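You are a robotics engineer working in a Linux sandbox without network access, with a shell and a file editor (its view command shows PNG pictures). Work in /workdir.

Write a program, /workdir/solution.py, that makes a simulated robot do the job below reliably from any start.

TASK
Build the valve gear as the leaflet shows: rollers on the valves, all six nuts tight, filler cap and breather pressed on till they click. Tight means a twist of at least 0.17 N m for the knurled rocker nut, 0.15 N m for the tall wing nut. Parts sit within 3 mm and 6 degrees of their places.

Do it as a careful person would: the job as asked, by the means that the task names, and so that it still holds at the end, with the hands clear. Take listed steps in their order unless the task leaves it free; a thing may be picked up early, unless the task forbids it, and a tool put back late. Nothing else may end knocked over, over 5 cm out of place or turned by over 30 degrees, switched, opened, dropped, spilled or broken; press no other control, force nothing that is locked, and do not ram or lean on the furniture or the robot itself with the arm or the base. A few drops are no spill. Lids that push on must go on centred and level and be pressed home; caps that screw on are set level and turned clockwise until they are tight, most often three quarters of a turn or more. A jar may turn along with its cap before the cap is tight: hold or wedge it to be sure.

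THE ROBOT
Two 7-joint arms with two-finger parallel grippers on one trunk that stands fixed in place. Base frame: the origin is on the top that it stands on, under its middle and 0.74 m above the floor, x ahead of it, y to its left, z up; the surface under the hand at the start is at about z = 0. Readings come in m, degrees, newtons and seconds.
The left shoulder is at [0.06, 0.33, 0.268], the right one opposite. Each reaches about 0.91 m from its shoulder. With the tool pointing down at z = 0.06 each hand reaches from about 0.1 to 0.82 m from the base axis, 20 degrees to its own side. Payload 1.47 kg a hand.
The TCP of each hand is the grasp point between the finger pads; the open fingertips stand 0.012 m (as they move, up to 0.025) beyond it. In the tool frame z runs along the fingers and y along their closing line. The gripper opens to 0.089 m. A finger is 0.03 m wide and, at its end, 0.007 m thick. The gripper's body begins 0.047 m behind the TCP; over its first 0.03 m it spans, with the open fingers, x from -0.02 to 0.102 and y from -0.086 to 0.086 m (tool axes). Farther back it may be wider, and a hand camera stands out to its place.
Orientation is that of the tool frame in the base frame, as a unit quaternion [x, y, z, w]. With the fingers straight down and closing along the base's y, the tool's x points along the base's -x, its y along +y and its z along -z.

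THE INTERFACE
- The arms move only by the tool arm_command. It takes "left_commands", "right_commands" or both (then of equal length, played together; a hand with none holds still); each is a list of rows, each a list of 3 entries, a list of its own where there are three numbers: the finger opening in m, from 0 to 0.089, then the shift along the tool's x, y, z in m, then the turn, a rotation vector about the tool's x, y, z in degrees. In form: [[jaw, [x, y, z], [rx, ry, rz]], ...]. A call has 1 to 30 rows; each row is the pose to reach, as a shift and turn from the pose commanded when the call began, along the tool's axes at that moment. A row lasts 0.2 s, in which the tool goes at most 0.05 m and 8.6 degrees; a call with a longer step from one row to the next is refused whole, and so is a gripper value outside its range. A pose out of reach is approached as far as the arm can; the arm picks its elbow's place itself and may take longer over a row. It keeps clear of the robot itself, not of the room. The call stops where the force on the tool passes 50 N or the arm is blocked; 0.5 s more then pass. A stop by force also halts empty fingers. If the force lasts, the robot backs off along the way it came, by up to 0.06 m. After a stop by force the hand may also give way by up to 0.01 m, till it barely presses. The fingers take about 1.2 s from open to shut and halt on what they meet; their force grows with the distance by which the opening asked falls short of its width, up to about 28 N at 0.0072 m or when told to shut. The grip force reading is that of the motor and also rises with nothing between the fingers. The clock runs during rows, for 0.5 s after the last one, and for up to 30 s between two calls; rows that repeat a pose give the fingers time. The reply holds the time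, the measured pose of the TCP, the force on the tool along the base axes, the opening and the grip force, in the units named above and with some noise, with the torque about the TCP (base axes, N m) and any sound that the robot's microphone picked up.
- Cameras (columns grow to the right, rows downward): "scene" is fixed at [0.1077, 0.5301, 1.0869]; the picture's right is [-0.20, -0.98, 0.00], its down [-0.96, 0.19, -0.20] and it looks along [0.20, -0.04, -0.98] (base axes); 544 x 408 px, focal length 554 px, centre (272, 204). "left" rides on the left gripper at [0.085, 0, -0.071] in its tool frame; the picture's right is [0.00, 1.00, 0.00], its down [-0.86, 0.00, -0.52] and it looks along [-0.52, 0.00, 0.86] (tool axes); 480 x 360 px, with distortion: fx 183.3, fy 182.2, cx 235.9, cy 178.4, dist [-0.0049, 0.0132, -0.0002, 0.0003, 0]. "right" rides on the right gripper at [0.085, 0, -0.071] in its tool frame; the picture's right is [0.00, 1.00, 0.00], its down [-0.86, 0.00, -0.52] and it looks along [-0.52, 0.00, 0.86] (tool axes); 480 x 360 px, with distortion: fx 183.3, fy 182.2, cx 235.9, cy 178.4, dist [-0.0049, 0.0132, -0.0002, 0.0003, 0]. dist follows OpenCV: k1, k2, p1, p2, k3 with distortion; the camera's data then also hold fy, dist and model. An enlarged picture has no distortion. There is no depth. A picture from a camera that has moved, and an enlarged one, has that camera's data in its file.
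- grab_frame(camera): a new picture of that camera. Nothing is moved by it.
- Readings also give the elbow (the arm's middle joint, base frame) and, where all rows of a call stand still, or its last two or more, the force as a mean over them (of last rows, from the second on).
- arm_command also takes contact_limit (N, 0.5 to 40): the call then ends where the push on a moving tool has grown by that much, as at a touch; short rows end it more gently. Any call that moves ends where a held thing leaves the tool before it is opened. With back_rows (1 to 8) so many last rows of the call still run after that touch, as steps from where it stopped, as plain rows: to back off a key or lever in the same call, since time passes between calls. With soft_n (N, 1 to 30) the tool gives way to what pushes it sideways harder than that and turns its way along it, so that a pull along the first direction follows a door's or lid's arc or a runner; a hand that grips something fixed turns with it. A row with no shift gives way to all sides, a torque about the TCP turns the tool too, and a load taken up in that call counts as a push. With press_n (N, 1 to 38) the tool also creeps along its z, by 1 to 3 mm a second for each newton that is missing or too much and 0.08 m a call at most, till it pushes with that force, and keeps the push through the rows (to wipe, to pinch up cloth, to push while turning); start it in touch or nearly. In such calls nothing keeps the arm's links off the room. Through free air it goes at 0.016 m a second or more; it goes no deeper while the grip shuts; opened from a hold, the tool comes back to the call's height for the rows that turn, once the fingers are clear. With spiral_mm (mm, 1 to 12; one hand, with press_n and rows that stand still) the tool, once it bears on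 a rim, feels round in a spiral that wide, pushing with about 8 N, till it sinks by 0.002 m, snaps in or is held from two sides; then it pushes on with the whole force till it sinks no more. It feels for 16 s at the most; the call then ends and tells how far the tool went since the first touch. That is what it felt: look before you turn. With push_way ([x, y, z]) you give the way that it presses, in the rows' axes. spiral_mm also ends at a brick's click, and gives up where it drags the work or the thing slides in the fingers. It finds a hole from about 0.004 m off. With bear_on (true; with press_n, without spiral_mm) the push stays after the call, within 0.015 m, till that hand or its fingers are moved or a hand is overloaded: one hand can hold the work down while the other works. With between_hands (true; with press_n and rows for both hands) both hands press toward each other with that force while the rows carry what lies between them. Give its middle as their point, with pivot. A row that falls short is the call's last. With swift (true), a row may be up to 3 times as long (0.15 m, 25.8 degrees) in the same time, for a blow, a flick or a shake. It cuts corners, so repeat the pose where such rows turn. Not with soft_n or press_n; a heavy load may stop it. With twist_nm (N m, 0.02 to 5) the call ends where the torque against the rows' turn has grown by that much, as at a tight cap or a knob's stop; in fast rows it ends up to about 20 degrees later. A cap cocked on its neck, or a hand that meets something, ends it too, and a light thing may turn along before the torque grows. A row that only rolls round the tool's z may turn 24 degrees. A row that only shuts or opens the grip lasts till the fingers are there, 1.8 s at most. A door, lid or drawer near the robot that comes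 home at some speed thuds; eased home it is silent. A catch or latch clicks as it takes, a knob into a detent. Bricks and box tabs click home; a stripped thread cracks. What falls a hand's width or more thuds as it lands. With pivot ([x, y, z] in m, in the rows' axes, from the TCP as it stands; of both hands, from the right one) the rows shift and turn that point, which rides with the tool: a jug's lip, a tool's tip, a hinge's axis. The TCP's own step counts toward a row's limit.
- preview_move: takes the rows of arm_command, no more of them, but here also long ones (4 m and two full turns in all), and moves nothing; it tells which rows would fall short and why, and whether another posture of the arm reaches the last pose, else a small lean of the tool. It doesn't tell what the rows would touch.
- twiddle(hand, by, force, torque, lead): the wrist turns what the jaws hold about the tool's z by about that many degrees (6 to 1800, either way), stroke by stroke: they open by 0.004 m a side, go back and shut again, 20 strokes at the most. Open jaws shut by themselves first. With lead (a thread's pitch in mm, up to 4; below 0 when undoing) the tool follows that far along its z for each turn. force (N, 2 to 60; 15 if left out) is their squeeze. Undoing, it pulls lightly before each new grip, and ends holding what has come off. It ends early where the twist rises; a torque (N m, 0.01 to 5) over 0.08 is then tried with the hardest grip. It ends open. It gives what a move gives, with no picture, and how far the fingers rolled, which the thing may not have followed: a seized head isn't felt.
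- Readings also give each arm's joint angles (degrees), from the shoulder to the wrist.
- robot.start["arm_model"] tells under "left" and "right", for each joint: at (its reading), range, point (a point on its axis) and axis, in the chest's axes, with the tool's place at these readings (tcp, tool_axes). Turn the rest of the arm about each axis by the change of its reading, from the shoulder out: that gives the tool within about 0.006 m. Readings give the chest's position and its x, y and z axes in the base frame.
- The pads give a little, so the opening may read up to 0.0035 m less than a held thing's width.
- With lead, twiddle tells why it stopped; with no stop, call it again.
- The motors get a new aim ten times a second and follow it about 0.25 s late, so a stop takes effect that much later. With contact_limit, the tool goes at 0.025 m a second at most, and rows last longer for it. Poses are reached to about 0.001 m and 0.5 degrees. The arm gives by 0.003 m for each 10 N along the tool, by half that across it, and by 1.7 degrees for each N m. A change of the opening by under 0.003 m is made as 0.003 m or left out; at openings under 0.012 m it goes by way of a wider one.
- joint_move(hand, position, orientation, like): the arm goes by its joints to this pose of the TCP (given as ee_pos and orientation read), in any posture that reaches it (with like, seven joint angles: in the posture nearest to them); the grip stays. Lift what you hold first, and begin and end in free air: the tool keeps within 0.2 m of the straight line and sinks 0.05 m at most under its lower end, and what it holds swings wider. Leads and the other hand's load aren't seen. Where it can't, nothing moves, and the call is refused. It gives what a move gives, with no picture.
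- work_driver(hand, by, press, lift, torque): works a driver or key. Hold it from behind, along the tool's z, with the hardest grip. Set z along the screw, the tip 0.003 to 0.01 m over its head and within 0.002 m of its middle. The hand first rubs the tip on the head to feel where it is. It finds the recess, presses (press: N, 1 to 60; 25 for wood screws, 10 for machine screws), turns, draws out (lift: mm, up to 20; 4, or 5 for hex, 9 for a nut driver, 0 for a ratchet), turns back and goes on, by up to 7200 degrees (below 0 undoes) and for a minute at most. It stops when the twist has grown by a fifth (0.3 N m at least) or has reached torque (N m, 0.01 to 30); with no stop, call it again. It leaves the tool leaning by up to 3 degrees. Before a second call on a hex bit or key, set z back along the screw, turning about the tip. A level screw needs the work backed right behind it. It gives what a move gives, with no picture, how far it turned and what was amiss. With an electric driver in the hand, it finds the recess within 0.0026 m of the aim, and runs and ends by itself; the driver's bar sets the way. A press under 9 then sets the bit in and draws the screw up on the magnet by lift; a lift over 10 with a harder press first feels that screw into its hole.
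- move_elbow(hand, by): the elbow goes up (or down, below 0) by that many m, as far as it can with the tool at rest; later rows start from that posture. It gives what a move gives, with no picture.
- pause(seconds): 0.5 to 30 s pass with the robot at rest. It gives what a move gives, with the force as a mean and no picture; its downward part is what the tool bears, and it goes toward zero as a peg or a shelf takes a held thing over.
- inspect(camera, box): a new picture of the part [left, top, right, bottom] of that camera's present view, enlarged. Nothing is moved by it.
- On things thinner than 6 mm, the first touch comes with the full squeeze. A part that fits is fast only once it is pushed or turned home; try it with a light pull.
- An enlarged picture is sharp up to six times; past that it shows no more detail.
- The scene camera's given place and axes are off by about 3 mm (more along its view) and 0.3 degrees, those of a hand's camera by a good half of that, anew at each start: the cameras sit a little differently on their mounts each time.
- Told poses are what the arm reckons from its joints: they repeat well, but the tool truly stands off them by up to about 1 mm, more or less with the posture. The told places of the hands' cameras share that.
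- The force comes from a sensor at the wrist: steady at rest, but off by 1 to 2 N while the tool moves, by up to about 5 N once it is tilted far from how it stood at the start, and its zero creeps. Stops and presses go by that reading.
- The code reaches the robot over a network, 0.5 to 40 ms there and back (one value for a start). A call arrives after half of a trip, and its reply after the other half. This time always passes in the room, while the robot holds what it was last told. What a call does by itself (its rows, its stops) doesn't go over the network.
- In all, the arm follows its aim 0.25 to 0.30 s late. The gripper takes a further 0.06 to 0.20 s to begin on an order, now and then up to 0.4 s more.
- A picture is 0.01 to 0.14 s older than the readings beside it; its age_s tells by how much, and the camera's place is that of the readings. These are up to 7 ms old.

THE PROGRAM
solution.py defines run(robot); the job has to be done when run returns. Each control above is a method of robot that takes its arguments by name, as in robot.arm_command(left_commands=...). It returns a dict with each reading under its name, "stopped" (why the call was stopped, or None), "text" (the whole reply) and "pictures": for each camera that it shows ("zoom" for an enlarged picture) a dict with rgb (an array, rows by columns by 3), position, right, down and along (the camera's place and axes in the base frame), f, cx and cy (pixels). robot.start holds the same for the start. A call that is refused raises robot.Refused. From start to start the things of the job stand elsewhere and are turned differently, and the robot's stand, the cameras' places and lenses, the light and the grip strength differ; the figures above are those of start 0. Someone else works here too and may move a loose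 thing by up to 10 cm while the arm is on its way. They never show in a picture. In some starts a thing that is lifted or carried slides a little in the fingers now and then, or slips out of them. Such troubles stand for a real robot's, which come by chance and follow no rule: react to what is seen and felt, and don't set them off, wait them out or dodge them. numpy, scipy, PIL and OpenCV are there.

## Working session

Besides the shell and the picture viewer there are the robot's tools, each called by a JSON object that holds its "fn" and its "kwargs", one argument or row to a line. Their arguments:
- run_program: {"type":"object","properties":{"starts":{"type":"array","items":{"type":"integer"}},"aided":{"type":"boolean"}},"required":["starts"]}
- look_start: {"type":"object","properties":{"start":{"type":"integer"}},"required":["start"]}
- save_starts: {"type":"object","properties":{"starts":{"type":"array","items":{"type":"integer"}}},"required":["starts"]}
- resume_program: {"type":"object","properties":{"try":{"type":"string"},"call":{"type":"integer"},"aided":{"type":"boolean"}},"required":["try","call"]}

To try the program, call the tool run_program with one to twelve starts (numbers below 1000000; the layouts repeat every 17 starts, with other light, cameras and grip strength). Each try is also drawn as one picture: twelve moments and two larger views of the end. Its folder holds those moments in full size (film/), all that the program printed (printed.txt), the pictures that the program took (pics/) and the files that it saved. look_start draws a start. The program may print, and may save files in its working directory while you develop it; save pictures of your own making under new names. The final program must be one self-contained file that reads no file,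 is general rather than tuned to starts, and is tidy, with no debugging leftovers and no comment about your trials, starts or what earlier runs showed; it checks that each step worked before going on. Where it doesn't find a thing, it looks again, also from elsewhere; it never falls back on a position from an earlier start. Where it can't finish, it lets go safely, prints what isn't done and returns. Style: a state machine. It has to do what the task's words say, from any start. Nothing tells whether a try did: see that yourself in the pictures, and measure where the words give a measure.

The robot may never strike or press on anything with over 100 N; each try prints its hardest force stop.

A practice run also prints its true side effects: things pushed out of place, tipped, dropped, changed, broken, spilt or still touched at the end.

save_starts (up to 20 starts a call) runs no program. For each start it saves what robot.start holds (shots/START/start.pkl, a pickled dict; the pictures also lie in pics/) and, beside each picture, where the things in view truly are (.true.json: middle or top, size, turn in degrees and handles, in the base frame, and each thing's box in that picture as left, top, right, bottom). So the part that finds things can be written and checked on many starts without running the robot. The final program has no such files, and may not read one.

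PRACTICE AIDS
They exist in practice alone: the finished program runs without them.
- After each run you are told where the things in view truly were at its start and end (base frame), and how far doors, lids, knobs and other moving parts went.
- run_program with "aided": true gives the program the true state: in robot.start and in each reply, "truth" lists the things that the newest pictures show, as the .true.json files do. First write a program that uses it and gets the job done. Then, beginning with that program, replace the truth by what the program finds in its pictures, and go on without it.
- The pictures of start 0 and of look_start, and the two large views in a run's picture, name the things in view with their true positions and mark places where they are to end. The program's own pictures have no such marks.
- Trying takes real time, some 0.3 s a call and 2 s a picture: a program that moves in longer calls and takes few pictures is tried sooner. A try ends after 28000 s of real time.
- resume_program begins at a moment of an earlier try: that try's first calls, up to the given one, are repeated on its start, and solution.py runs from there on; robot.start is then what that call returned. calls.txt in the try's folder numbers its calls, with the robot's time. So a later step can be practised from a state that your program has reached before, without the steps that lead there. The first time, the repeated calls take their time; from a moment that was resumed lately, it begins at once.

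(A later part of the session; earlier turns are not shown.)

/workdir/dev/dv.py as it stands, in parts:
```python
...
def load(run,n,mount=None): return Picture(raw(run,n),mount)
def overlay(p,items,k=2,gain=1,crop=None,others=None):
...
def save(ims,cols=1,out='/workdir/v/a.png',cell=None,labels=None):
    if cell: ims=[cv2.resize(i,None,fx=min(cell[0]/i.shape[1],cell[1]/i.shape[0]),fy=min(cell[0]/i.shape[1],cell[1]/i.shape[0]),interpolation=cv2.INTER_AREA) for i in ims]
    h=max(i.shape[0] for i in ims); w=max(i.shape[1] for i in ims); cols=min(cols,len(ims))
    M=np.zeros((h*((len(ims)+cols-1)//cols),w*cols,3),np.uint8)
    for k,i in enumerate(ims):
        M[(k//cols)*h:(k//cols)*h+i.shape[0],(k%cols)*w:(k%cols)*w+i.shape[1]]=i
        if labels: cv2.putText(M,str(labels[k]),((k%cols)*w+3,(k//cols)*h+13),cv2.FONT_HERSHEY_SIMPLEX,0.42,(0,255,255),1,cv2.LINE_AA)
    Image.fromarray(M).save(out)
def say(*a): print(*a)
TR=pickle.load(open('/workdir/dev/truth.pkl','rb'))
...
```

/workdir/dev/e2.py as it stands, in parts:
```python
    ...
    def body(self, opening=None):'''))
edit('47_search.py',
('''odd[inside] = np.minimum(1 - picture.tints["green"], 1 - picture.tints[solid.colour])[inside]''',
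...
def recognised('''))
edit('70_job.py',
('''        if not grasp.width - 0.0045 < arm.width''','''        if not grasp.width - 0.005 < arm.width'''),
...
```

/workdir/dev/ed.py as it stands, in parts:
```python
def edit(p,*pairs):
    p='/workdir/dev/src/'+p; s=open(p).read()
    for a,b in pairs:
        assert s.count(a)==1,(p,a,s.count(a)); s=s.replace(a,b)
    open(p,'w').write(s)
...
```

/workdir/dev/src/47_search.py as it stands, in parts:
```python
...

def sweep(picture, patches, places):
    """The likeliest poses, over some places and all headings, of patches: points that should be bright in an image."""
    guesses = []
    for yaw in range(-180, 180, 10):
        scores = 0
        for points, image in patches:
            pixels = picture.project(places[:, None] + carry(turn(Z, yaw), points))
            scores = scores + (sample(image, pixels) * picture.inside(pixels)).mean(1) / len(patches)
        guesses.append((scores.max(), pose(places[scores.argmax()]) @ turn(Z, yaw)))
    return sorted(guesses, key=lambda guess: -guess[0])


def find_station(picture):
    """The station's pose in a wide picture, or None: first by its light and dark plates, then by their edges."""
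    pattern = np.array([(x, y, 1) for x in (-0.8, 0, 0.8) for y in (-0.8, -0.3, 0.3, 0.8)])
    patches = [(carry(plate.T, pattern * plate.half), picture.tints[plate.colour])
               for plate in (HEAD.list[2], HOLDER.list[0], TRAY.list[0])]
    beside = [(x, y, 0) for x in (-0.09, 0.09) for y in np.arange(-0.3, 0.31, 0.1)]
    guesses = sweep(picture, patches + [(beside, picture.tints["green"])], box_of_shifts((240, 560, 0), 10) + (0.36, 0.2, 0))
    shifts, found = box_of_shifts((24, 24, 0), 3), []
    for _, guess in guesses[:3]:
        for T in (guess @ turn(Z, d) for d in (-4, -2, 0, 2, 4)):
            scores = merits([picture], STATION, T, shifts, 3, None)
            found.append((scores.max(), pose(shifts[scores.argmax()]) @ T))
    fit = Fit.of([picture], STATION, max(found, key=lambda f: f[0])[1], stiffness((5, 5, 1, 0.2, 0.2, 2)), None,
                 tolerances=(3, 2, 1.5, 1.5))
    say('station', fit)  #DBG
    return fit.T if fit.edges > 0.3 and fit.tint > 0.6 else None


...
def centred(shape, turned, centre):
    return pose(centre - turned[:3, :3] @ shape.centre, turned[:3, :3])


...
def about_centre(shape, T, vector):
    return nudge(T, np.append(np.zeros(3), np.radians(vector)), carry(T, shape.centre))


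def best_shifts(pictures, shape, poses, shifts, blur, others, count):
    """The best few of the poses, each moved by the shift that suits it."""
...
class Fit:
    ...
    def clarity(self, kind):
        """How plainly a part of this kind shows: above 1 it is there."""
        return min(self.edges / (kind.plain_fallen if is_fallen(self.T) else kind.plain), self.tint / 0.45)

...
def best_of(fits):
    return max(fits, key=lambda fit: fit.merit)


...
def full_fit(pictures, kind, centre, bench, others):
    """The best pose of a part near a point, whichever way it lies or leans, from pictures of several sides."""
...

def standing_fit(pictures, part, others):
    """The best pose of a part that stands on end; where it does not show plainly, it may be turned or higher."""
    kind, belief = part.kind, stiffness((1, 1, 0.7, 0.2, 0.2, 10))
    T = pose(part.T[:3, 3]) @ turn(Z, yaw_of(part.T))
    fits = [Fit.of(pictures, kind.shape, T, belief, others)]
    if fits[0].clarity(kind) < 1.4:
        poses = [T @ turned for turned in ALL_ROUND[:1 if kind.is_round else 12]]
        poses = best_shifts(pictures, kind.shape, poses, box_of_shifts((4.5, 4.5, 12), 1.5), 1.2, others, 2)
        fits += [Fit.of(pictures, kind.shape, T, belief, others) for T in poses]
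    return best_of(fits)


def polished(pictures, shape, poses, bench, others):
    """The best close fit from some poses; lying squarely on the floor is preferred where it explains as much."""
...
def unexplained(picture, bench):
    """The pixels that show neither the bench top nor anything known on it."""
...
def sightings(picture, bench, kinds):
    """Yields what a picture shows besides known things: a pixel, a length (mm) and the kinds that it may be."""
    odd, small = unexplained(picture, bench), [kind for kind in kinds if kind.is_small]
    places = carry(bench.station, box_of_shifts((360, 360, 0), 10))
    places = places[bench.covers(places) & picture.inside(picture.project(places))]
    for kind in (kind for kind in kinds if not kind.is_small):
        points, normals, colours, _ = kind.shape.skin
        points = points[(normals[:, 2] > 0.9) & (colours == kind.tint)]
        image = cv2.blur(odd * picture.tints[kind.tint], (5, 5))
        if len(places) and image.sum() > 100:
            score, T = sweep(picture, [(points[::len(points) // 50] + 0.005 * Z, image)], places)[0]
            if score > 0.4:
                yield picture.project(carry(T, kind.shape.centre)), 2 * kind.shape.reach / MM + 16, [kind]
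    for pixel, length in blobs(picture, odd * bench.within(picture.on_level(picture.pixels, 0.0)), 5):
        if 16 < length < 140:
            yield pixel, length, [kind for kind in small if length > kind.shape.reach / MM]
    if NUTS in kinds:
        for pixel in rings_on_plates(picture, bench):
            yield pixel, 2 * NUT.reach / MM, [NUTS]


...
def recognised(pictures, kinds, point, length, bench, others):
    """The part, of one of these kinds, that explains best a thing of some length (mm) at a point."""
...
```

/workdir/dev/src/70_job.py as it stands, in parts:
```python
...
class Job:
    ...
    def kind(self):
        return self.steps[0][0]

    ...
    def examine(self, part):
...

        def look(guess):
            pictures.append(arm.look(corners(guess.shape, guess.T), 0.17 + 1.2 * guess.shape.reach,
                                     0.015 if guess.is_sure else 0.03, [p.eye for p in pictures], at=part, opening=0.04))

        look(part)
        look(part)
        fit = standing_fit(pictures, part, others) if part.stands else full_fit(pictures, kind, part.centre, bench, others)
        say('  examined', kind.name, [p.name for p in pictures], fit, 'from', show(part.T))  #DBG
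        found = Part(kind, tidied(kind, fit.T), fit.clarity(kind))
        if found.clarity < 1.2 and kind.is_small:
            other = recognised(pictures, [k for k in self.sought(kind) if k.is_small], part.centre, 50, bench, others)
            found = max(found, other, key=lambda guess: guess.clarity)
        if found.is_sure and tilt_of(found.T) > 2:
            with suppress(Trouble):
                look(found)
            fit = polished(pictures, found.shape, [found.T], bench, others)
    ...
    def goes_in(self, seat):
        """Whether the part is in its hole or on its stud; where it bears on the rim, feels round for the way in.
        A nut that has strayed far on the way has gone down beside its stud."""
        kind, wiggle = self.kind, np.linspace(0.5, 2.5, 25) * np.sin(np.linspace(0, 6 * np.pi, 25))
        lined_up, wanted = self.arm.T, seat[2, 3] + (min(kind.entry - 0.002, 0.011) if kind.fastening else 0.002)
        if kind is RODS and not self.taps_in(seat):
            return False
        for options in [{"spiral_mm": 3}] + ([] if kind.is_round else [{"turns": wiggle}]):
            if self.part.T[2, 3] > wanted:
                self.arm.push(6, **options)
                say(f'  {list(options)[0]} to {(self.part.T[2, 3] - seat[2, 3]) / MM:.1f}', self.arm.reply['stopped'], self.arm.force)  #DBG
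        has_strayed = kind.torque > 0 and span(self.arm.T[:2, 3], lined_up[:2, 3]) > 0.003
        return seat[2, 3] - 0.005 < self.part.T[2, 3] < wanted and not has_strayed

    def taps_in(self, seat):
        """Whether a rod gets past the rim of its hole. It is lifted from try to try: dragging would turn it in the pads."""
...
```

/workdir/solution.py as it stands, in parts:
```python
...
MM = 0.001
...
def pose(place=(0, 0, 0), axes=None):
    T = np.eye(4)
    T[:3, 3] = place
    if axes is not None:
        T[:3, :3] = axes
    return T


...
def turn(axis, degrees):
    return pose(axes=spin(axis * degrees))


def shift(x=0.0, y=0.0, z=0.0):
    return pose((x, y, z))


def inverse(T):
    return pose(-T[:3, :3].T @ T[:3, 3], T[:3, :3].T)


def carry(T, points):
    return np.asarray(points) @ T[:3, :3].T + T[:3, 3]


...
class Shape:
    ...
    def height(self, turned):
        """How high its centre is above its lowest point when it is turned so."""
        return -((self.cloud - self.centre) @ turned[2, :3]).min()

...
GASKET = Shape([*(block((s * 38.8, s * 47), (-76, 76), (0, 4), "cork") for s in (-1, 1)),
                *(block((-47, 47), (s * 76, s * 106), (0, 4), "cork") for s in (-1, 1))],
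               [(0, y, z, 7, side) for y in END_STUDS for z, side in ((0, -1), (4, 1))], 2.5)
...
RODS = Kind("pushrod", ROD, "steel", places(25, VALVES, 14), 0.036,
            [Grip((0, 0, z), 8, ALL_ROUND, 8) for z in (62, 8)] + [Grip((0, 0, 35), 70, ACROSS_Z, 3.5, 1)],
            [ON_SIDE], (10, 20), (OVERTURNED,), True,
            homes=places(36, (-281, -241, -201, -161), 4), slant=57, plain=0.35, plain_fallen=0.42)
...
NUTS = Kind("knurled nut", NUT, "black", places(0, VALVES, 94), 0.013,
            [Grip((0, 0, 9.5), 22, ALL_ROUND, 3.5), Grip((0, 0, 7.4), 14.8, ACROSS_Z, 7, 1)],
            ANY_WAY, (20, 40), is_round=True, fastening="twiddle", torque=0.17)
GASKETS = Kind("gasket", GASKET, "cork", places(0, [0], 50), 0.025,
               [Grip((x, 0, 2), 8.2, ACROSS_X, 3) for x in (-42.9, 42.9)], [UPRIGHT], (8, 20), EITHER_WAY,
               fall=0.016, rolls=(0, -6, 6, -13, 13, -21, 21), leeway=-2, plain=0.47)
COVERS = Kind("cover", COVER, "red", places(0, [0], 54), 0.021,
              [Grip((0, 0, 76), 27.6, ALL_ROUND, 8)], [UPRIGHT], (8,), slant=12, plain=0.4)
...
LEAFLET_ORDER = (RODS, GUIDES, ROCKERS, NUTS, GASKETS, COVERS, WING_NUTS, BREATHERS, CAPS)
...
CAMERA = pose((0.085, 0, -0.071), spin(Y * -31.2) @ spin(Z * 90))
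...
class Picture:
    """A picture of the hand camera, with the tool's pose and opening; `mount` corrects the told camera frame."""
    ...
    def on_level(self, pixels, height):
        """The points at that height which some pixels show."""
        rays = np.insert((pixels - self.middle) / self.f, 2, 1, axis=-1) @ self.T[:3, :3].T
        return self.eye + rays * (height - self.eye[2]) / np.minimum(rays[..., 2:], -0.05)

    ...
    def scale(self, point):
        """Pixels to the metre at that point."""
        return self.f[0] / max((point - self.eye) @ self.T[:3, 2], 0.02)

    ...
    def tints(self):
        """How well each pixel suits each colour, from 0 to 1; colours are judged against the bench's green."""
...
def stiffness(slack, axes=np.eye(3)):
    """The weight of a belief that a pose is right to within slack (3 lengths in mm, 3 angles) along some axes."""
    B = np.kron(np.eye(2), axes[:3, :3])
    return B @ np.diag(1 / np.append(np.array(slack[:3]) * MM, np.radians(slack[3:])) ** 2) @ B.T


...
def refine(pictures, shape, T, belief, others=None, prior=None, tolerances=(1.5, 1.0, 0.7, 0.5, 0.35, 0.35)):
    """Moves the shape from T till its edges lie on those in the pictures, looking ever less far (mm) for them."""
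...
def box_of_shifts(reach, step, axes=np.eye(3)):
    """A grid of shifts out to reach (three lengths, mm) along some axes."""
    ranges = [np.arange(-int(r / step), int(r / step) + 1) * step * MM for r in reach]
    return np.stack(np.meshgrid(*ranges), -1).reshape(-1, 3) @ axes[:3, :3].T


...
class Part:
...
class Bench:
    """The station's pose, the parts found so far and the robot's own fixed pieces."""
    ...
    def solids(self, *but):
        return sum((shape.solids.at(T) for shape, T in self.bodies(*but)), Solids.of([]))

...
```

```bash
cd /workdir; sed -n 1,110p dev/src/40_vision.py; sed -n 92,131p dev/src/30_tables.py
```

```text
# ---------------------------------------------------------------- pictures

class Picture:
    """A picture of the hand camera, with the tool's pose and opening; `mount` corrects the told camera frame."""

    def __init__(self, data, tool, width, mount):
        self.rgb = np.asarray(data["rgb"], np.uint8)
        u, _, vt = np.linalg.svd(np.array([data["right"], data["down"], data["along"]], float).T)
        self.told = pose(carry(tool, CAMERA[:3, 3]), u @ vt)
        self.T, self.hand = self.told @ mount, gripper(round(width / MM)).at(tool)
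        self.f = np.array([data["f"], data.get("fy", data["f"])], float)
        self.middle = np.array([data["cx"], data["cy"]], float) - 0.5
        self.dist = data.get("dist")
        self.size, self.spreads = np.array(self.rgb.shape[1::-1]), {}

    @property
    def eye(self):
        return self.T[:3, 3]

    def project(self, points):
        v = (np.asarray(points) - self.eye) @ self.T[:3, :3]
        xy = v[..., :2] / np.maximum(v[..., 2:], 1e-3)
        if self.dist is not None:
            r2 = np.minimum((xy ** 2).sum(-1, keepdims=True), 4.0)
            xy = xy * (1 + r2 * (self.dist[0] + r2 * self.dist[1]))
        return xy * self.f + self.middle

    def on_level(self, pixels, height):
        """The points at that height which some pixels show."""
        rays = np.insert((pixels - self.middle) / self.f, 2, 1, axis=-1) @ self.T[:3, :3].T
        return self.eye + rays * (height - self.eye[2]) / np.minimum(rays[..., 2:], -0.05)

    @property
    def pixels(self):
        return np.dstack(np.meshgrid(*map(np.arange, self.size)))

    def inside(self, pixels, border=3):
        return ((pixels >= border) & (pixels <= self.size - 1 - border)).all(-1)

    def scale(self, point):
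        """Pixels to the metre at that point."""
        return self.f[0] / max((point - self.eye) @ self.T[:3, 2], 0.02)

    def blockers(self, others):
        return self.hand if others is None else others + self.hand

    @cached_property
    def tones(self):
        """The picture on a logarithmic scale, on which edges count alike in light and in shade."""
        return np.log(cv2.GaussianBlur(self.rgb.astype(np.float32), (0, 0), 0.9) + 18)

    @cached_property
    def tints(self):
        """How well each pixel suits each colour, from 0 to 1; colours are judged against the bench's green."""
        r, g, b = cv2.split(np.log(cv2.GaussianBlur(self.rgb.astype(np.float32), (0, 0), 1.0) + 8))
        hues = np.dstack([r - g, g - b, (r + g + b) / 3])
        bare = (r - g < 0.06) & (g - b > 0.15) & (g - b < 0.5) & (2 * g - r - b > 0.24) & (g > 3.8)
        hues = hues - (np.median(hues[bare], 0) if bare.sum() > 3000 else BENCH_GREEN)
        local = cv2.blur(cv2.blur(np.dstack([hues * bare[..., None], bare]), (61, 61)), (61, 61))
        warm, yellow, light = cv2.split(hues - local[..., :3] / (local[..., 3:] + 0.03))
        green = (ramp(yellow - warm, -0.22, -0.12) * ramp(yellow, 0.22, 0.12) * ramp(light, -1.4, -1.0)
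                 * ramp(light, 0.4, 0.25))
        grey = (1 - green) * ramp(yellow, 0.25, 0.1) * ramp(warm, 0.5, 0.35)
        golden = ramp(yellow, 0.12, 0.25) * ramp(yellow - 1.3 * warm, -0.05, 0.1)
        dark, bright = grey * ramp(light, 0.3, 0.1), ramp(light, 0.15, 0.3)
        return {"green": green, "steel": grey, "dark": dark, "black": dark, "cream": grey * ramp(light, -0.1, 0.2),
                "gold": np.maximum(golden, 0.35 + 0.5 * bright - 0.35 * dark), "yellow": golden,
                "blue": grey * ramp(yellow, 0.1, -0.35), "red": ramp(warm - yellow, 0.3, 0.6),
                "cork": ramp(warm, 0.17, 0.27) * ramp(yellow - 0.45 * warm, -0.12, 0.0) * (1 - golden)}

    @cached_property
    def ridges(self):
        """Thin lines along the edges, as two channels that hold twice the edge's direction."""
        gx, gy = (cv2.Sobel(self.tones, cv2.CV_32F, dx, 1 - dx, scale=0.125) for dx in (1, 0))
        xx, yy, xy = (gx * gx).sum(2), (gy * gy).sum(2), (gx * gy).sum(2)
        power, way = xx + yy, 0.5 * np.arctan2(2 * xy, xx - yy)
        here, across = self.pixels, np.dstack([np.cos(way), np.sin(way)])
        crest = (power >= sample(power, here + across)) & (power > sample(power, here - across))
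        weight = crest * np.abs(across).max(2) / (power + EDGE_CONTRAST ** 2)
        return np.dstack([(xx - yy) * weight, 2 * xy * weight]).astype(np.float32)

    def spread_ridges(self, sigma):
        sigma = max(0.8, round(sigma * 2) / 2)
        if sigma not in self.spreads:
            blurred = cv2.GaussianBlur(self.ridges, (0, 0), sigma) * np.float32(2.6 * sigma)
            self.spreads[sigma] = blurred / np.maximum(1, np.linalg.norm(blurred, axis=2, keepdims=True))
        return self.spreads[sigma]

    def outline(self, shape, T, others=None):
        """The shape's visible edge points, their pixels and the edges' normals in the picture."""
        points, tangents = shape.edges_seen(T, self.eye, self.blockers(others))
        pixels = self.project(points)
        along = self.project(points + 0.1 * MM * tangents) - pixels
        keep = self.inside(pixels) & (np.linalg.norm(along, axis=1) > 0.02 * MM * self.scale(T[:3, 3]))
        return points[keep], pixels[keep], unit(along[keep]) @ np.array([[0, 1], [-1, 0]])

    def edges_across(self, pixels, normals, tolerance):
        """For each pixel, the offset along its normal of the likeliest edge, and a weight from 0 to 1."""
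        n = int(np.clip(np.ceil(2.5 * tolerance) + 2, 4, 30))
        offsets = np.arange(-n, n + 1) * max(1.0, 2.5 * tolerance / (n - 2))
        line = pixels[:, None] + offsets[:, None] * normals[:, None]
        aside = 1.5 * normals[:, None, ::-1] * (1, -1)
        left, middle, right = (sample(self.tones, line + k * aside) for k in (-1, 0, 1))
        profile = (left + middle + right) / 3
        across = np.linalg.norm(profile[:, 2:] - profile[:, :-2], axis=2) / (offsets[2] - offsets[0])
        along = np.linalg.norm(right - left, axis=2)[:, 2:-2] / 3
        before, peak, after = across[:, :-2], across[:, 1:-1], across[:, 2:]
        where = offsets[2:-2] + (offsets[1] - offsets[0]) * np.clip(
    homes: list = field(default_factory=list)  # where such parts stand ready, if they have a stand
    slant: float = 0.0  # how far the tool may lean from the part's axis while fitting it
    fall: float = 0.0  # how far above its seat the fingers have to let go
    rolls: tuple = (0,)  # by how many degrees it may tip between the pads
    leeway: int = 0  # the gap (mm) that the open fingers keep from other things at the seat
    plain: float = 0.5  # the share of its edges that show when it is there
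    plain_fallen: float = 0.5  # the same when it lies on its side
    fastening: str = ""
    torque: float = 0.0

    @property
    def is_small(self):
        return self.shape.reach < 0.05

    @property
    def spins(self):
        """Whether it may be fitted turned any way about its own axis."""
        return self.is_round or self.torque > 0


def places(x, ys, z):
    return [shift(x * MM, y * MM, z * MM) for y in ys]


UPRIGHT, ON_SIDE, OTHER_SIDE, OVERTURNED = (turn(X, a) for a in (0, 90, -90, 180))
HALF_TURN = turn(Z, 180)
ANY_WAY, EITHER_WAY = [UPRIGHT, ON_SIDE, OVERTURNED], (HALF_TURN, OVERTURNED, HALF_TURN @ OVERTURNED)
ALL_ROUND = [turn(Z, a) for a in range(0, 360, 15)]
ACROSS_X, ACROSS_Y, ACROSS_Z = ALL_ROUND[6::12], ALL_ROUND[::12], [ON_SIDE, OTHER_SIDE]

RODS = Kind("pushrod", ROD, "steel", places(25, VALVES, 14), 0.036,
            [Grip((0, 0, z), 8, ALL_ROUND, 8) for z in (62, 8)] + [Grip((0, 0, 35), 70, ACROSS_Z, 3.5, 1)],
            [ON_SIDE], (10, 20), (OVERTURNED,), True,
            homes=places(36, (-281, -241, -201, -161), 4), slant=57, plain=0.35, plain_fallen=0.42)
GUIDES = Kind("pushrod guide", GUIDE, "cream", places(25, (-40, 40), 50), 0.034,
              [Grip((0, 0, 5), 58, ACROSS_Y, 3), Grip((0, 0, 5), 16, ACROSS_X, 3, 0.5),
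               Grip((0, 0, 5), 10, ACROSS_Z, 6, 1)], [UPRIGHT, turn(Y, 90)], (18,), EITHER_WAY, slant=23)
ROCKERS = Kind("rocker", ROCKER, "gold", places(0, VALVES, 77.8), 0.0232,
               [Grip((0, 0, 10), 20.4, ACROSS_Y, 6), Grip((0.5, 0, 11), 60, ACROSS_X, 7, 1),
                Grip((0, 0, 11), 15, ACROSS_Y, 7, 1), Grip((0, 0, 8), 16, ACROSS_Z, 7, 1)],
```

```bash
cd /workdir; cp -r dev/src dev/src_043; cp solution.py dev/final_043.py; cat > /tmp/e.py <<'E'
from ed import *
edit('47_search.py',
('''def sweep(picture, patches, places):
    """The likeliest poses, over some places and all headings, of patches: points that should be bright in an image."""
    guesses = []
    for yaw in range(-180, 180, 10):
        scores = 0
        for points, image in patches:
''','''def sweep(patches, places):
    """The likeliest poses, over some places and all headings, of patches: points that should be bright in an image
    made from a picture."""
    guesses = []
    for yaw in range(-180, 180, 10):
        scores = 0
        for points, image, picture in patches:
'''),
('''picture.tints[plate.colour])
               for plate''','''picture.tints[plate.colour], picture)
               for plate'''),
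('''sweep(picture, patches + [(beside, picture.tints["green"])], box_of_shifts((240, 560, 0), 10) + (0.36, 0.2, 0))''',
 '''sweep(patches + [(beside, picture.tints["green"], picture)], box_of_shifts((240, 560, 0), 10) + (0.36, 0.2, 0))'''),
('''        points, normals, colours, _ = kind.shape.skin
        points = points[(normals[:, 2] > 0.9) & (colours == kind.tint)]
        image =''','''        image ='''),
('''sweep(picture, [(points[::len(points) // 50] + 0.005 * Z, image)], places)[0]''','''sweep([(top_points(kind) + 0.005 * Z, image, picture)], places)[0]'''),
('''def standing_fit(''','''def top_points(kind):
    """Some points on those faces of a part that look up and have its own colour."""
    points, normals, colours, _ = kind.shape.skin
    points = points[(normals[:, 2] > 0.9) & (colours == kind.tint)]
    return points[::len(points) // 50]


def propped_fit(pictures, kind, centre, bench, others):
    """The best pose of a large part, anywhere near a point, with one side on the bench and the other on something high."""
    shape, places, guesses = kind.shape, centre * (1, 1, 0) + box_of_shifts((80, 80, 0), 8), []
    images = [cv2.GaussianBlur(unexplained(p, bench) * p.tints[kind.tint], (0, 0), 4 * MM * p.scale(centre)) for p in pictures]
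    for axis, lean in itertools.product((X, Y, -X), range(10, 65, 9)):
        tilted = centred(shape, turn(axis, lean), shape.height(turn(axis, lean)) * Z)
        points = carry(tilted, top_points(kind))
        score, T = sweep([(points, *seen) for seen in zip(images, pictures)], places)[0]
        guesses.append((score, T @ tilted))
    guesses.sort(key=lambda guess: -guess[0])
    poses = [about_centre(shape, T, T[:3, :3] @ vector) for _, T in guesses[:3] for vector in box_of_shifts((8, 8, 4), 4) / MM]
    poses = best_shifts(pictures, shape, poses, box_of_shifts((8, 8, 8), 4), 2.5, others, 4)
    belief, tolerances = stiffness((8, 8, 8, 12, 12, 12)), np.geomspace(6, 0.7, 8)
    poses = [refine(pictures, shape, T, belief, others, tolerances=tolerances) for T in poses]
    return polished(pictures, shape, poses, bench, others)


def standing_fit('''))
edit('70_job.py',
('''        say('  examined', kind.name,''','''        if fit.clarity(kind) < 1.2 and not kind.is_small:
            fit = best_of([fit, propped_fit(pictures, kind, part.centre, bench, others)])
        say('  examined', kind.name,'''),
('''        if kind is RODS and not self.taps_in(seat):
            return False
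        for options in [{"spiral_mm": 3}] + ([] if kind.is_round else [{"turns": wiggle}]):
            if self.part.T[2, 3] > wanted:
''','''        if kind is RODS and not self.taps_in(seat):
            return False
        for options in [{"spiral_mm": 3}] + ([] if kind.is_round else [{"turns": wiggle}]):
            if self.part.T[2, 3] > wanted - 0.002 * (kind is NUTS):  # a nut that hangs on its stud's tip may fall off
'''))
E
cd dev; PYTHONPATH=. python3 /tmp/e.py; cd ..; grep -n "def box_of_shifts" -A6 dev/src/*.py | cut -c1-170
cat > /tmp/a.py <<'E'
from dv import *
def fpic(d,n,width=0.04):
    f=glob.glob(f'/workdir/runs/{d}/pics/{n:03d}_*.png')[0]; j=json.load(open(f[:-4]+'.json')); j['rgb']=np.array(Image.open(f).convert('RGB'))
    cam=pose(j['position'],np.array([j['right'],j['down'],j['along']]).T)
    u,_,vt=np.linalg.svd(cam[:3,:3]); cam[:3,:3]=u@vt
    p=Picture(j,cam@inverse(CAMERA),width,pose()); p.name=n; return p
b=Bench([np.array([0.06,0.33,0]),np.array([0.06,-0.33,0])]); b.station=shift(*TR[162%17]['H'],0); b.leaflet=shift(0.24)
for k in LEAFLET_ORDER[:4]:
    for s in k.seats: b.parts.append(Part(k,b.station@s,fitted=True))
b.parts.append(Part(COVERS,shift(.383,.328,0)@turn(Z,9)))
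ims=[]
for ns in ((662,664),(669,671)):
    ps=[fpic('043_start162',n) for n in ns]
    w=fpic('043_start162',641)
    for pix,l,ks in sightings(w,b,[GASKETS]):
        if ks==[GASKETS]:
            g=recognised([w],ks,w.on_level(pix,0.01),l,b,b.solids()); print(g.centre,g.clarity)
    t=time.time(); f0=full_fit(ps,GASKETS,g.centre,b,b.solids()); t1=time.time()
    f=propped_fit(ps,GASKETS,g.centre,b,b.solids()); print(f0,f,f.clarity(GASKETS),carry(f.T,GASKET.centre),t1-t,time.time()-t1)
    ims+=[overlay(p,[(GASKET,f.T)],1) for p in ps]
pickle.dump((b.station,f.T),open('/tmp/g.pkl','wb'))
save(ims,2)
E
./py /tmp/a.py
```

```text
dev/src/40_vision.py:167:def box_of_shifts(reach, step, axes=np.eye(3)):
dev/src/40_vision.py-168-    """A grid of shifts out to reach (three lengths, mm) along some axes."""
dev/src/40_vision.py-169-    ranges = [np.arange(-int(r / step), int(r / step) + 1) * step * MM for r in reach]
dev/src/40_vision.py-170-    return np.stack(np.meshgrid(*ranges), -1).reshape(-1, 3) @ axes[:3, :3].T
dev/src/40_vision.py-171-
dev/src/40_vision.py-172-
dev/src/40_vision.py-173-STAY = np.zeros((1, 3))
   recognised [641] 248 gasket <(358.0,543.5,1.4) yaw 116.2 tilt 1.0 m467 e0.44 t0.75> asket:467
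[0.358  0.5436 0.0034] 0.9400167127308727
<(363.8,553.3,0.9) yaw 113.3 tilt 0.3 m151 e0.25 t0.56> <(368.7,574.1,49.2) yaw -80.9 tilt 25.2 m2740 e0.72 t0.99> 1.5216887670542982 [0.3695 0.574  0.051 ] 2.3965232372283936 5.3987627029418945
   recognised [641] 248 gasket <(358.0,543.5,1.4) yaw 116.2 tilt 1.0 m467 e0.44 t0.75> asket:467
[0.358  0.5436 0.0034] 0.9400167127308727
<(369.7,560.5,10.2) yaw 109.9 tilt 6.2 m340 e0.26 t0.61> <(368.2,573.8,49.8) yaw 99.1 tilt 25.2 m2770 e0.73 t0.99> 1.5537781891022142 [0.3691 0.5738 0.0516] 2.3370440006256104 5.66429328918457
```

```bash
cd /workdir; sed -n 5,215p dev/src/60_plan.py
```

```text
STEEPEST = 58  # how far the tool may lean
MARGINS = ((6, 3, 0.0), (4, 1, 0.4), (2, 0, 1.0))  # the gaps (mm) inside and outside the open fingers, and their cost
OFFSETS = np.array([0, -4, 4, -8, 8, -12, 12, -18, 18, -27, 27, -34, 34]) * MM  # along a grip, from its middle
PITCHES = np.array([tool_down(0, pitch) for pitch in np.arange(0, 360, 11.25)])


@dataclass
class Stance:
    """A pose of the tool at a part, the opening with which the fingers come or go, and how awkward it all is.
    For taking a part: also the tool's pose in the part's frame, the width there, and whether it suits the seat."""
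    T: np.ndarray
    opening: float
    cost: float
    G: np.ndarray = None
    width: float = 0.0
    to_seat: bool = False
    doubt: float = 0.0  # the share of the cost that is the grasp's own
    bend: int = 0  # -1 if it is best taken with the wrist flipped
    pull: np.ndarray = None  # for dragging a part: the shift


def lean_of(tools):
    return np.degrees(np.arccos(np.clip(-tools[..., 2, 2], -1, 1)))


def lifted(tools, heights):
    """Tool poses raised at right angles to their closing lines, so that what is between the pads stays there."""
    up = unit(Z - tools[..., 2:3, 1] * tools[..., :3, 1])
    tools = tools.copy()
    tools[..., :3, 3] += up * np.expand_dims(heights / up[..., 2], -1)
    return tools


def corners(shape, T):
    low, high = shape.cloud.min(0), shape.cloud.max(0)
    return carry(T, list(itertools.product(*zip(low, high))))


def likenesses(kind, T):
    """All poses in which a part stands as it does at T."""
    return [centred(kind.shape, T @ twin @ turned, carry(T, kind.shape.centre))
            for twin in (UPRIGHT, *kind.twins) for turned in (ALL_ROUND if kind.spins else [UPRIGHT])]


def tidied(kind, T):
    """The same pose with the part's z as high as its twins allow and, if it is round, its y level."""
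    T = max((centred(kind.shape, T @ twin, carry(T, kind.shape.centre)) for twin in (UPRIGHT, *kind.twins)),
            key=lambda twin: round(twin[2, 2], 3))
    return T @ turn(Z, np.degrees(np.arctan2(-T[2, 1], -T[2, 0]))) if kind.is_round and abs(T[2, 2]) < 0.999 else T


def nearest_likeness(kind, target, T):
    """The pose, of those in which a part stands as at target, to which it turns least from T."""
    twins = [centred(kind.shape, target @ twin, carry(target, kind.shape.centre)) for twin in (UPRIGHT, *kind.twins)]
    if kind.spins:
        twins = [pose(twin[:3, 3], swung(T[:3, 2], twin[:3, 2])[:3, :3] @ T[:3, :3]) for twin in twins]
    return min(twins, key=lambda twin: span(spin_of(twin @ inverse(T))))


def sits(kind, T, seat):
    """Whether a part at T is in its place."""
    seat, centre = nearest_likeness(kind, seat, T), kind.shape.centre
    return span(carry(T, centre), carry(seat, centre)) < 0.003 and span(spin_of(T @ inverse(seat))) < 6


def is_on_stud(part, seat):
    """Whether a part is a nut that is on the stud of its seat already."""
    return seat is not None and part.kind.torque > 0 and span(part.T[:2, 3], seat[:2, 3]) < 0.003 and tilt_of(part.T) < 12


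def lies_on(upper, lower):
    """Whether lifting the lower part would lift the upper one."""
    cloud = carry(upper.T, upper.shape.cloud)
    return any(lower.shape.solids.at(shift(z=z) @ lower.T).distance(cloud).min() < -2 * MM for z in (0.006, 0.014, 0.03))


@lru_cache(maxsize=None)
def faces(shape, grip, way):
    """Points between the two faces that a grip pinches, and points at which the part is wider than that."""
    frame = pose(np.array(grip.middle) * MM) @ grip.ways[way]
    grid, across = carry(frame, box_of_shifts((50, 0, 50), 1)), frame[:3, 1] * MM
    within, beyond = ([shape.solids.distance(grid + side * (grip.width / 2 + more) * across) < 0 for side in (-1, 1)]
                      for more in (-0.15, 1.3))
    return grid[within[0] & within[1]], np.vstack([grid[beyond[0] | beyond[1]][::3], 10 * Z + 10])


def bite(tools, points, width):
    """For each tool pose, how far inside the pads' outline the innermost of the points lies."""
    x, z = (tools[:, :3, k] @ points.T - (tools[:, :3, k] * tools[:, :3, 3]).sum(1)[:, None] for k in (0, 2))
    return np.minimum(0.015 - np.abs(x), fingertip(width) - z).max(1)


def grasps(part, grip, way, skew, relief):
    """Yields, for each margin, the tool poses at which the pads pinch a part one way, as deep as the things round it
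    allow; the same in the frame of the part, which shutting turns by skew; their costs; and the opening."""
    frame, width = part.T @ pose(np.array(grip.middle) * MM) @ grip.ways[way], grip.width * MM
    tools = frame @ PITCHES @ shift(z=grip.depth * MM - fingertip(width))
    tools = tools[lean_of(tools) < STEEPEST]
    along = min(frame[:3, 0], frame[:3, 2], key=lambda axis: abs(axis[2]))
    pitch = np.degrees(np.arccos(np.minimum(1, np.abs(tools[:, :3, 2] @ frame[:3, :3]).max(1))))
    prior = (grip.cost + np.abs(OFFSETS)[:, None] / 0.015 + lean_of(tools) / 50 + pitch / 80 + abs(skew) / 12).ravel()
    pivots = frame[:3, 3] + np.outer(OFFSETS, along)
    turns = np.repeat([pose(pivot) @ turn(Z, skew) @ pose(-pivot) for pivot in pivots], len(tools), 0)
    nominal = np.concatenate([pose(offset * along) @ tools for offset in OFFSETS])
    pinched, wider = (carry(part.T, points) for points in faces(part.shape, grip, way))
    i = np.nonzero(bite(nominal, pinched, width) > 2 * MM)[0]
    for clearance, leeway, cost in MARGINS:
        opening = min(round(grip.width + 2 * clearance + 0.6 * abs(skew)), 88)
        points = gripper_points(opening, round(grip.width))
        rise = np.maximum(0, relief.rise(turns[i] @ nominal[i], points, leeway) + 0.8 * MM)
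        tools = lifted(nominal[i], rise)
        depth, turned = bite(tools, pinched, width), turns[i] @ tools
        inmost = ((corners(part.shape, part.T) - tools[:, None, :3, 3]) @ tools[:, :3, 2:3]).min((1, 2))
        fine = (depth > 2 * MM) & (bite(tools, wider, width) < -MM) & (inmost > -0.04)
        for height in (0.0, 0.006, 0.015):
            fine[fine] = relief.rise(lifted(turned[fine], height), points, leeway) < 0
        costs = prior[i] + cost + rise / 0.02 + 6 * np.maximum(0, 1 - depth / 0.007) ** 2
        if fine.any():
            yield turned[fine], inverse(part.T) @ tools[fine], costs[fine], opening * MM


def settlings(part, G, width):
    """The ways to let a part go over the bench, squarely or askew, for each tool pose G in the part's frame:
    their costs, the directions in the part's frame that then point up, and the heights of its centre."""
    shape, back, angles = part.shape, -G[:, :3, 2], np.radians(np.arange(0, 85, 12))[:, None]
    own = shape.solids.hulls().reshape(-1, 3) - shape.centre
    hand = carry_all(G, gripper(round(width / MM) + 12, round(width / MM)).hulls().reshape(-1, 3)) - shape.centre
    found, urge = [], 5 * (1 + part.moves)
    for rest, twin in itertools.product(part.kind.rests, (UPRIGHT, *part.kind.twins)):
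        up = np.tile((rest @ twin)[2, :3], (len(G), 1))
        up = unit(back * (1, 1, 0) + 1e-6 * X) if part.kind.is_round and abs(rest[2, 2]) < 0.5 else up
        aside = unit(back - (back * up).sum(1)[:, None] * up + 1e-6 * np.roll(up, 1, 1))
        ups = np.cos(angles) * up[:, None] + np.sin(angles) * aside[:, None]
        height, lean = -(ups @ own.T).min(2), np.degrees(np.arccos(np.clip((ups * back[:, None]).sum(2), -1, 1)))
        drop = np.maximum(0, 1.5 * MM - (ups @ hand.transpose(0, 2, 1)).min(2) - height)
        weight = height + 0.25 * height[:, :1] * np.cos(angles.T)  # how high its weight is, to be on the safe side
        may_topple = np.cumsum(np.diff(weight, append=0) < 0, 1) * angles.T > 0
        cost = (urge * (tilt_of(rest) / 90 + 3 * may_topple) + (np.degrees(angles.T) / 24) ** 2 + drop / 0.003
                + np.abs(height - height[:, :1]) / 0.008 + lean / 100 + 100 * (lean > STEEPEST + 8))
        found.append((cost, ups, height + drop))
    return [np.concatenate(arrays, 1) for arrays in zip(*found)]


def suits_seat(kind, grip, G):
    """Which tool poses in a part's frame leave the tool upright enough to fit the part, or square where it may not lean."""
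    lean = np.min([lean_of(twin @ G) for twin in (UPRIGHT, *kind.twins)], 0)
    is_square = (lean < 1) & (np.linalg.norm(G[:, :2, 3] / MM - grip.middle[:2], axis=1) < 1)
    return (grip.cost < 1) & (lean < kind.slant if kind.slant else is_square)


def easiest(arm, stances, path_of):
    """Yields the stances that the arm can take along a path of poses, the least awkward first."""
    waiting, ready = sorted(stances, key=lambda s: s.cost), []
    while waiting or ready:
        if ready and (not waiting or ready[0].cost < waiting[0].cost + 0.7):
            yield ready.pop(0)
            continue
        batch, waiting = waiting[:32], waiting[32:]
        postures, strains = arm.chain.postures([path_of(s) for s in batch], arm.q, arm.bend)
        for s, cost, q in zip(batch, 0.7 * strains + effort(arm.q, postures, arm.bend), postures):
            s.cost, s.bend = s.cost + cost, -int(q[5] < 0)
        ready = sorted(ready + [s for s, strain in zip(batch, strains) if strain < HARD], key=lambda s: s.cost)


def first_reached(arm, stances):
    return next((s for s in itertools.islice(stances, 40) if arm.reaches(s.T, s.opening)), None)


def like_failed(bench, tools):
    """The cost of tool poses for being like those that have not worked."""
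    return sum(2 * np.maximum(0, 1 - np.linalg.norm((tools - failed) * (1, 1, 1, 10), axis=(1, 2)) / 0.6)
               for failed in bench.failed_tools)


def options(arm, part, relief, to_seat):
    """For each way that the tool can point, the best stances for taking a part to its seat and to a free spot."""
    kind, best = part.kind, {}
    ways = [(grip, k) for grip in kind.grips for k, way in enumerate(grip.ways) if abs(part.T[2] @ way[:, 1]) < 0.5]
    skews = [0] if kind.is_round and abs(part.T[2, 2]) > 0.7 else [0, -15, 15, -30, 30]
    for (grip, way), skew in itertools.product(ways, skews):
        for tools, G, costs, opening in grasps(part, grip, way, skew, relief):
            costs += 2 * np.maximum(0, 1 - arm.chain.off_foot(tools) / 0.02) ** 2
            costs += like_failed(arm.bench, tools)
            routes = {True: costs + 100 * ~(suits_seat(kind, grip, G) & (to_seat and not skew)),
                      False: costs + 3 + settlings(part, G, grip.width * MM)[0].min(1)}
            for (direct, total), i in itertools.product(routes.items(), range(len(tools))):
                key = (grip, direct, *np.round(tools[i, :3, :3], 2).ravel())
                if total[i] < (best[key].cost if key in best else 100):
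                    best[key] = Stance(tools[i], opening, total[i], G[i], grip.width * MM, direct, costs[i])
    return best.values()


def at_part(arm, part, seat, *but):
    """The best stance for taking a part, as if some others were gone: straight to its seat, if one is given, or else
    to a free spot; or None."""
    relief = Relief(arm.bench.solids(part, *but))

    def serving(stances):
        ready = []
        for s in stances:
            while ready and ready[0].cost < s.cost + 0.7:
                yield ready.pop(0)
            there = at_seat(arm, part.kind, seat, s.G, s.width, relief) if s.to_seat else s
            if there:
                s.cost, s.bend = s.cost + s.to_seat * min(0.7 * there.cost, 2.5), there.bend
                ready = sorted(ready + [s], key=lambda s: s.cost)
        yield from ready

    stances = options(arm, part, relief, seat is not None)
    return first_reached(arm, serving(easiest(arm, stances, lambda s: pick_path(part, seat, s.T))))
```

```bash
cd /workdir; sed -n 290,317p dev/src/60_plan.py; sed -n 1,156p dev/src/50_arm.py; ls runs | grep -E "start(145|142|128|111|125|108)$"
```

```text
def pulls_into_open(bench, part, relief):
    """The shifts along the bench, the best first, that take a part to a less crowded place and meet nothing."""
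    pulls = np.array([(bench.station @ turned)[:3, 0] * (length, length, 0) for turned in ALL_ROUND
                      for length in (0.03, 0.05, 0.08, 0.12, 0.16)])
    costs = crowding(bench, part, part.centre + np.vstack([pulls, np.zeros(3)]))[0]
    costs, found = costs[:-1] + np.linalg.norm(pulls, axis=1) / 0.15 - costs[-1], []
    for pull in pulls[np.argsort(costs)[:np.sum(costs < 0)]]:
        way = np.array([pose(share * pull) @ part.T for share in np.linspace(0, 1, 16)])
        rises = np.maximum(0, relief.rise(way, columns(part.shape.cloud), -2))
        if (rises.max() < rises[0] + 3 * MM and bench.covers(part.centre + [pull + 0.03 * unit(pull)])[0]
                and all(angle(pull, other) > 20 for other in found)):
            found.append(pull)
    return found


def touches(count=2500):
    """Tool poses, leaning all ways, in which the shut fingertips rest on the origin; and how poor a touch each is."""
    draw = np.random.default_rng(0)
    angles = draw.normal(0, (20, 20, 14), (count, 3)) * (draw.random((count, 3)) < 0.55)
    tools = np.array([tool_down(90 * i + yaw, pitch) @ turn(X, roll) for i, (yaw, pitch, roll) in enumerate(angles)])
    tips = carry_all(tools, np.array([(x, y, fingertip(0)) for x in (-0.013, 0.013) for y in (-0.005, 0.005)]))
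    is_low = tips[..., 2:] < tips[..., 2:].min(1, keepdims=True) + MM
    weights = is_low * draw.random((count, 4, 1)) ** 3
    tools[:, :3, 3] = -(tips * weights).sum(1) / weights.sum(1)
    off_middle = np.linalg.norm((tips * is_low).sum(1) / is_low.sum(1) + tools[:, :3, 3], axis=1)
    return tools, lean_of(tools) / 40 + 1 / is_low.sum((1, 2)) + off_middle / 0.012




# ---------------------------------------------------------------- the arm's postures

class Trouble(Exception):
    """A step did not work; the state machine decides what to do about it."""


TOOL_SPHERES = np.array([(0, 0, 5, 25), (0, 30, -25, 25), (0, -30, -25, 25), (5, 30, -70, 35), (5, -30, -70, 35),
                         (-35, 0, -105, 30), (85, 0, -75, 25), (0, 0, -130, 45), (0, 0, -190, 42),
                         (0, 0, -250, 45)]) * MM
FOOT_GUARD = np.array([(x, side * y, z, distance) for side in (-1, 1) for x, y, z, distance in (
    (0, 30, -40, 101), (0, 60, -80, 90), (85, 0, -80, 86), (-40, 0, -80, 85), (0, 60, 0, 69), (40, 60, 0, 51),
    (-40, 60, 0, 48))]) * MM  # points of the tool frame, and how far the arm keeps them from its own foot's axis
DETOURS = np.vstack([  # joint angles that are added midway
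    [(0, shoulder, 0, elbow, 0, 0, 0) for shoulder, elbow in ((0, 0), (-15, -20), (10, -25), (-25, -45))],
    np.random.default_rng(0).normal(0, (20, 20, 30, 25, 20, 20, 0), (60, 7))])
HARD = 4.0  # the strain from which a posture is not used
ASIDES = [(swing, -back, 0, back / 2, 0, 0, 0) for swing in (0, -45, 45, -90) for back in (0, 35)]  # where else to flip


def effort(posture, others, bend=0):
    """What it takes to go from a posture to each of the others. Flipping the wrist over takes more, flipping it
    back is welcome, and ending with it bent against the sign of bend takes most."""
    flip = (others[:, 5] * posture[5] < 0) * (1.0 if posture[5] > 0 else -0.4)
    return np.linalg.norm(others - posture, axis=1) / 500 + flip + 2.5 * (others[:, 5] * bend < 0)


class Chain:
    """One arm's joints. Postures are rows of seven angles."""

    def __init__(self, start, side):
        model = start["arm_model"][side]
        chest = pose(start["chest position"], np.array(start["chest axes"]).T)
        self.at, (self.low, self.high) = np.array(model["at"]), np.array(model["range"]).T
        self.points, self.axes = carry(chest, model["point"]), unit(np.array(model["axis"]) @ chest[:3, :3].T)
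        self.tool = chest @ pose(model["tcp"], Rotation.from_matrix(np.array(model["tool_axes"]).T).as_matrix())
        self.foot = self.points[0] * (1, 1, 0)
        self.wall = shift(10.0)  # the wall behind the bench, across its own x; far off till the station is found

    def frames(self, q):
        """The tool's poses, and a point on each joint's axis and that axis."""
        T, points, axes = np.tile(np.eye(4), (len(q), 1, 1)), [], []
        for point, axis, turned in zip(self.points, self.axes, np.radians(q - self.at).T):
            points.append(T[:, :3, :3] @ point + T[:, :3, 3])
            axes.append(T[:, :3, :3] @ axis)
            K = np.cross(np.eye(3), axis)
            step = np.tile(np.eye(4), (len(q), 1, 1))
            step[:, :3, :3] += np.multiply.outer(np.sin(turned), K) + np.multiply.outer(1 - np.cos(turned), K @ K)
            step[:, :3, 3] = point - step[:, :3, :3] @ point
            T = T @ step
        return T @ self.tool, np.stack(points, 1), np.stack(axes, 1)

    def solve(self, targets, seeds, rounds=30):
        """Postures that reach the targets, found from the seeds by least steps, and which of them do."""
        q = np.clip(seeds, self.low + 1, self.high - 1)
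        targets, error = np.broadcast_to(targets, (len(q), 4, 4)), np.ones((len(q), 6))
        for _ in range(rounds):
            i = np.nonzero(np.abs(error).max(1) > 1e-4)[0]
            if not len(i):
                break
            T, points, axes = self.frames(q[i])
            turned = Rotation.from_matrix(targets[i, :3, :3] @ T[:, :3, :3].transpose(0, 2, 1)).as_rotvec()
            error[i] = np.hstack([targets[i, :3, 3] - T[:, :3, 3], 0.25 * turned])
            J = np.concatenate([np.cross(axes, T[:, None, :3, 3] - points), 0.25 * axes], 2)
            for _ in range(2):
                square = J.transpose(0, 2, 1) @ J + 2e-5 * np.eye(6)
                step = np.degrees(J @ np.linalg.solve(square, error[i, :, None]))[..., 0]
                at_end = ((q[i] >= self.high - 1) & (step > 0)) | ((q[i] <= self.low + 1) & (step < 0))
                J = J * ~at_end[..., None]
            step *= np.minimum(1, 25 / (np.abs(step).max(1, keepdims=True) + 1e-9))
            q[i] = np.clip(q[i] + step, self.low + 1, self.high - 1)
        return q, np.abs(error).max(1) < 5e-4

    def seeds(self, target):
        """Postures to start from: the elbow swung to either side, the wrist plain or flipped."""
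        dx, dy, _ = carry(target, (0, 0, -0.25)) - self.foot
        way, heading = self.axes[0, 2], np.degrees(np.arctan2(dy, dx))
        q = np.array([(way * heading + swing, -25, -swing, 130, roll, bend, 0) for swing in (0, -35, 35, -70, 70)
                      for roll, bend in ((0, 70), (-160, -65), (160, -65))], float)
        T, _, axes = self.frames(q)
        own_x, own_z = T[:, :3, 0], axes[:, 6]
        q[:, 6] = np.degrees(np.arctan2(np.cross(own_x, target[:3, 0])[:, None] @ own_z[..., None],
                                        (own_x @ target[:3, 0])[:, None, None]))[:, 0, 0]
        return q

    def off_foot(self, tools):
        """For each tool pose, how much farther the hand is from the arm's own foot than it has to be."""
        points = carry_all(tools, FOOT_GUARD[:, :3]) - self.foot
        points[..., 2] = np.maximum(0, points[..., 2] - 0.25)
        return (np.linalg.norm(points, axis=2) - FOOT_GUARD[:, 3]).min(1)

    def room(self, q):
        """The least gap between the hand or forearm and the arm's own foot and upper arm, the mast, the other
        arm's foot, the bench and the wall, or between the elbow and the tallest things on the bench."""
        T, points, _ = self.frames(q)
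        shoulder, elbow, wrist = points[:, 1], points[:, 3], points[:, 5]
        forearm = np.stack([wrist + share * (elbow - wrist) for share in (0, 0.3, 0.65)], 1)
        balls = np.concatenate([carry_all(T, TOOL_SPHERES[:, :3]), forearm], 1)
        radii = np.append(TOOL_SPHERES[:, 3], (0.055, 0.05, 0.05))
        gaps = [(balls[..., 2] - radii)[:, -5:].min(1), self.off_foot(T), elbow[:, 2] - 0.21,
                (-carry(inverse(self.wall), balls)[..., 0] - radii).min(1)]
        foot, mast, mirror = np.tile(self.foot, (len(q), 1)), np.zeros((len(q), 3)), (1, -1, 1)
        for a, b, radius, upto in ((foot, shoulder, 0.052, -1), (shoulder, shoulder, 0.08, -1), (shoulder, elbow, 0.06, -2),
                                   (mast, mast + Z, 0.06, None), (foot * mirror, shoulder * mirror, 0.11, None)):
            line, v = (b - a)[:, None], balls - a[:, None]
            t = np.clip((v * line).sum(2) / ((line ** 2).sum(2) + 1e-9), 0, 1)
            gaps.append((np.linalg.norm(v - t[..., None] * line, axis=2) - radii - radius)[:, :upto].min(1))
        return np.min(gaps, 0)

    def strain(self, q):
        """How awkward each posture is: 0 is easy, above 3 is barely usable."""
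        slack, room, points = np.minimum(q - self.low, self.high - q), self.room(q), self.frames(q)[1]
        ahead, aside, _ = ((points[:, 5] - self.foot) * (1, np.sign(self.foot[1]), 1)).T
        x, y, z = points[:, 3].T
        elbow_out = 2.5 * ramp(z, 0.4, 0.22) + ramp(np.hypot(x, y), 0.16, 0.08) * ramp(z, 0.5, 0.38)
        behind_mast = (ramp(np.degrees(np.arctan2(aside, ahead)), -85, -110)
                       + 4 * ramp(ahead, -0.04, -0.1) * ramp(aside, -0.2, -0.28))
        return (np.maximum(0, 1 - slack / 18) ** 2 @ (3, 1.5, 1.5, 1.5, 1.5, 1.5, 4.5)
                + np.maximum(0, 1 - room / 0.035) ** 2 * 2 + ramp(room, 0.015, 0.0)
                + np.maximum(0, 1 - np.abs(q[:, 5]) / 20) + np.maximum(0, 1 - q[:, 3] / 45) ** 2 * 3
                + (q[:, 2] / 120) ** 2 + 0.5 * (q[:, 5] < 0) + 1.2 * behind_mast + elbow_out)

    def postures(self, paths, near, bend=0):
        """For each path (a few tool poses), the posture at its first pose from which all are easiest, and its strain."""
        paths = np.array(paths)
        seeds = np.array([np.vstack([self.seeds(path[0]), near]) for path in paths])
        count, q, first, strain = seeds.shape[1], seeds.reshape(-1, 7), None, 0
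        for targets in paths.transpose(1, 0, 2, 3):
            q, reached = self.solve(np.repeat(targets, count, 0), q)
            first = q if first is None else first
            strain = np.maximum(strain, np.where(reached, self.strain(q), np.inf))
        costs = strain + effort(near, first, bend) + 10 * (strain >= HARD)
        best = costs.reshape(-1, count).argmin(1) + count * np.arange(len(paths))
        return first[best], strain[best]

    def ways(self, first, last):
        """Yields ways from posture to posture that keep off the robot: straight, or by a detour that stays high.
        A way is a list of legs; to flip over, the wrist first rolls and then bends, where there is room for that."""
        least = min(0.01, *self.room(np.array([first, last]))) - 0.005
        wave, routes = np.sin(np.linspace(0, np.pi, 25))[:, None], [[first, last]]

        def is_free(way):
            heights = self.frames(way)[0][:, 2, 3]
            return (0.15 < heights.min() and heights.max() < 0.65 and ((way > self.low) & (way < self.high)).all()
                    and self.room(way).min() > least)

        if first[5] * last[5] < 0:
            bent = min(first, last, key=lambda q: q[5]) + ASIDES
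            flips = [(np.where(np.arange(7) == 5, 30, q), q)[::1 if first[5] > 0 else -1] for q in bent]
            routes = [[first, *flip, last] for flip in flips if is_free(np.linspace(*flip, 25))]
        for detour, route in itertools.product(DETOURS, routes):
            legs = [np.linspace(a, b, 25) + wave * detour * (len(route) == 2 or min(a[5], b[5]) > 0)
                    for a, b in zip(route, route[1:]) if span(a, b) > 0]
            if legs and is_free(np.vstack(legs)):
                yield legs
031_start108
033_start111
035_start125
035_start128
039_start142
039_start145
040_start142
040_start145
042_start142
```

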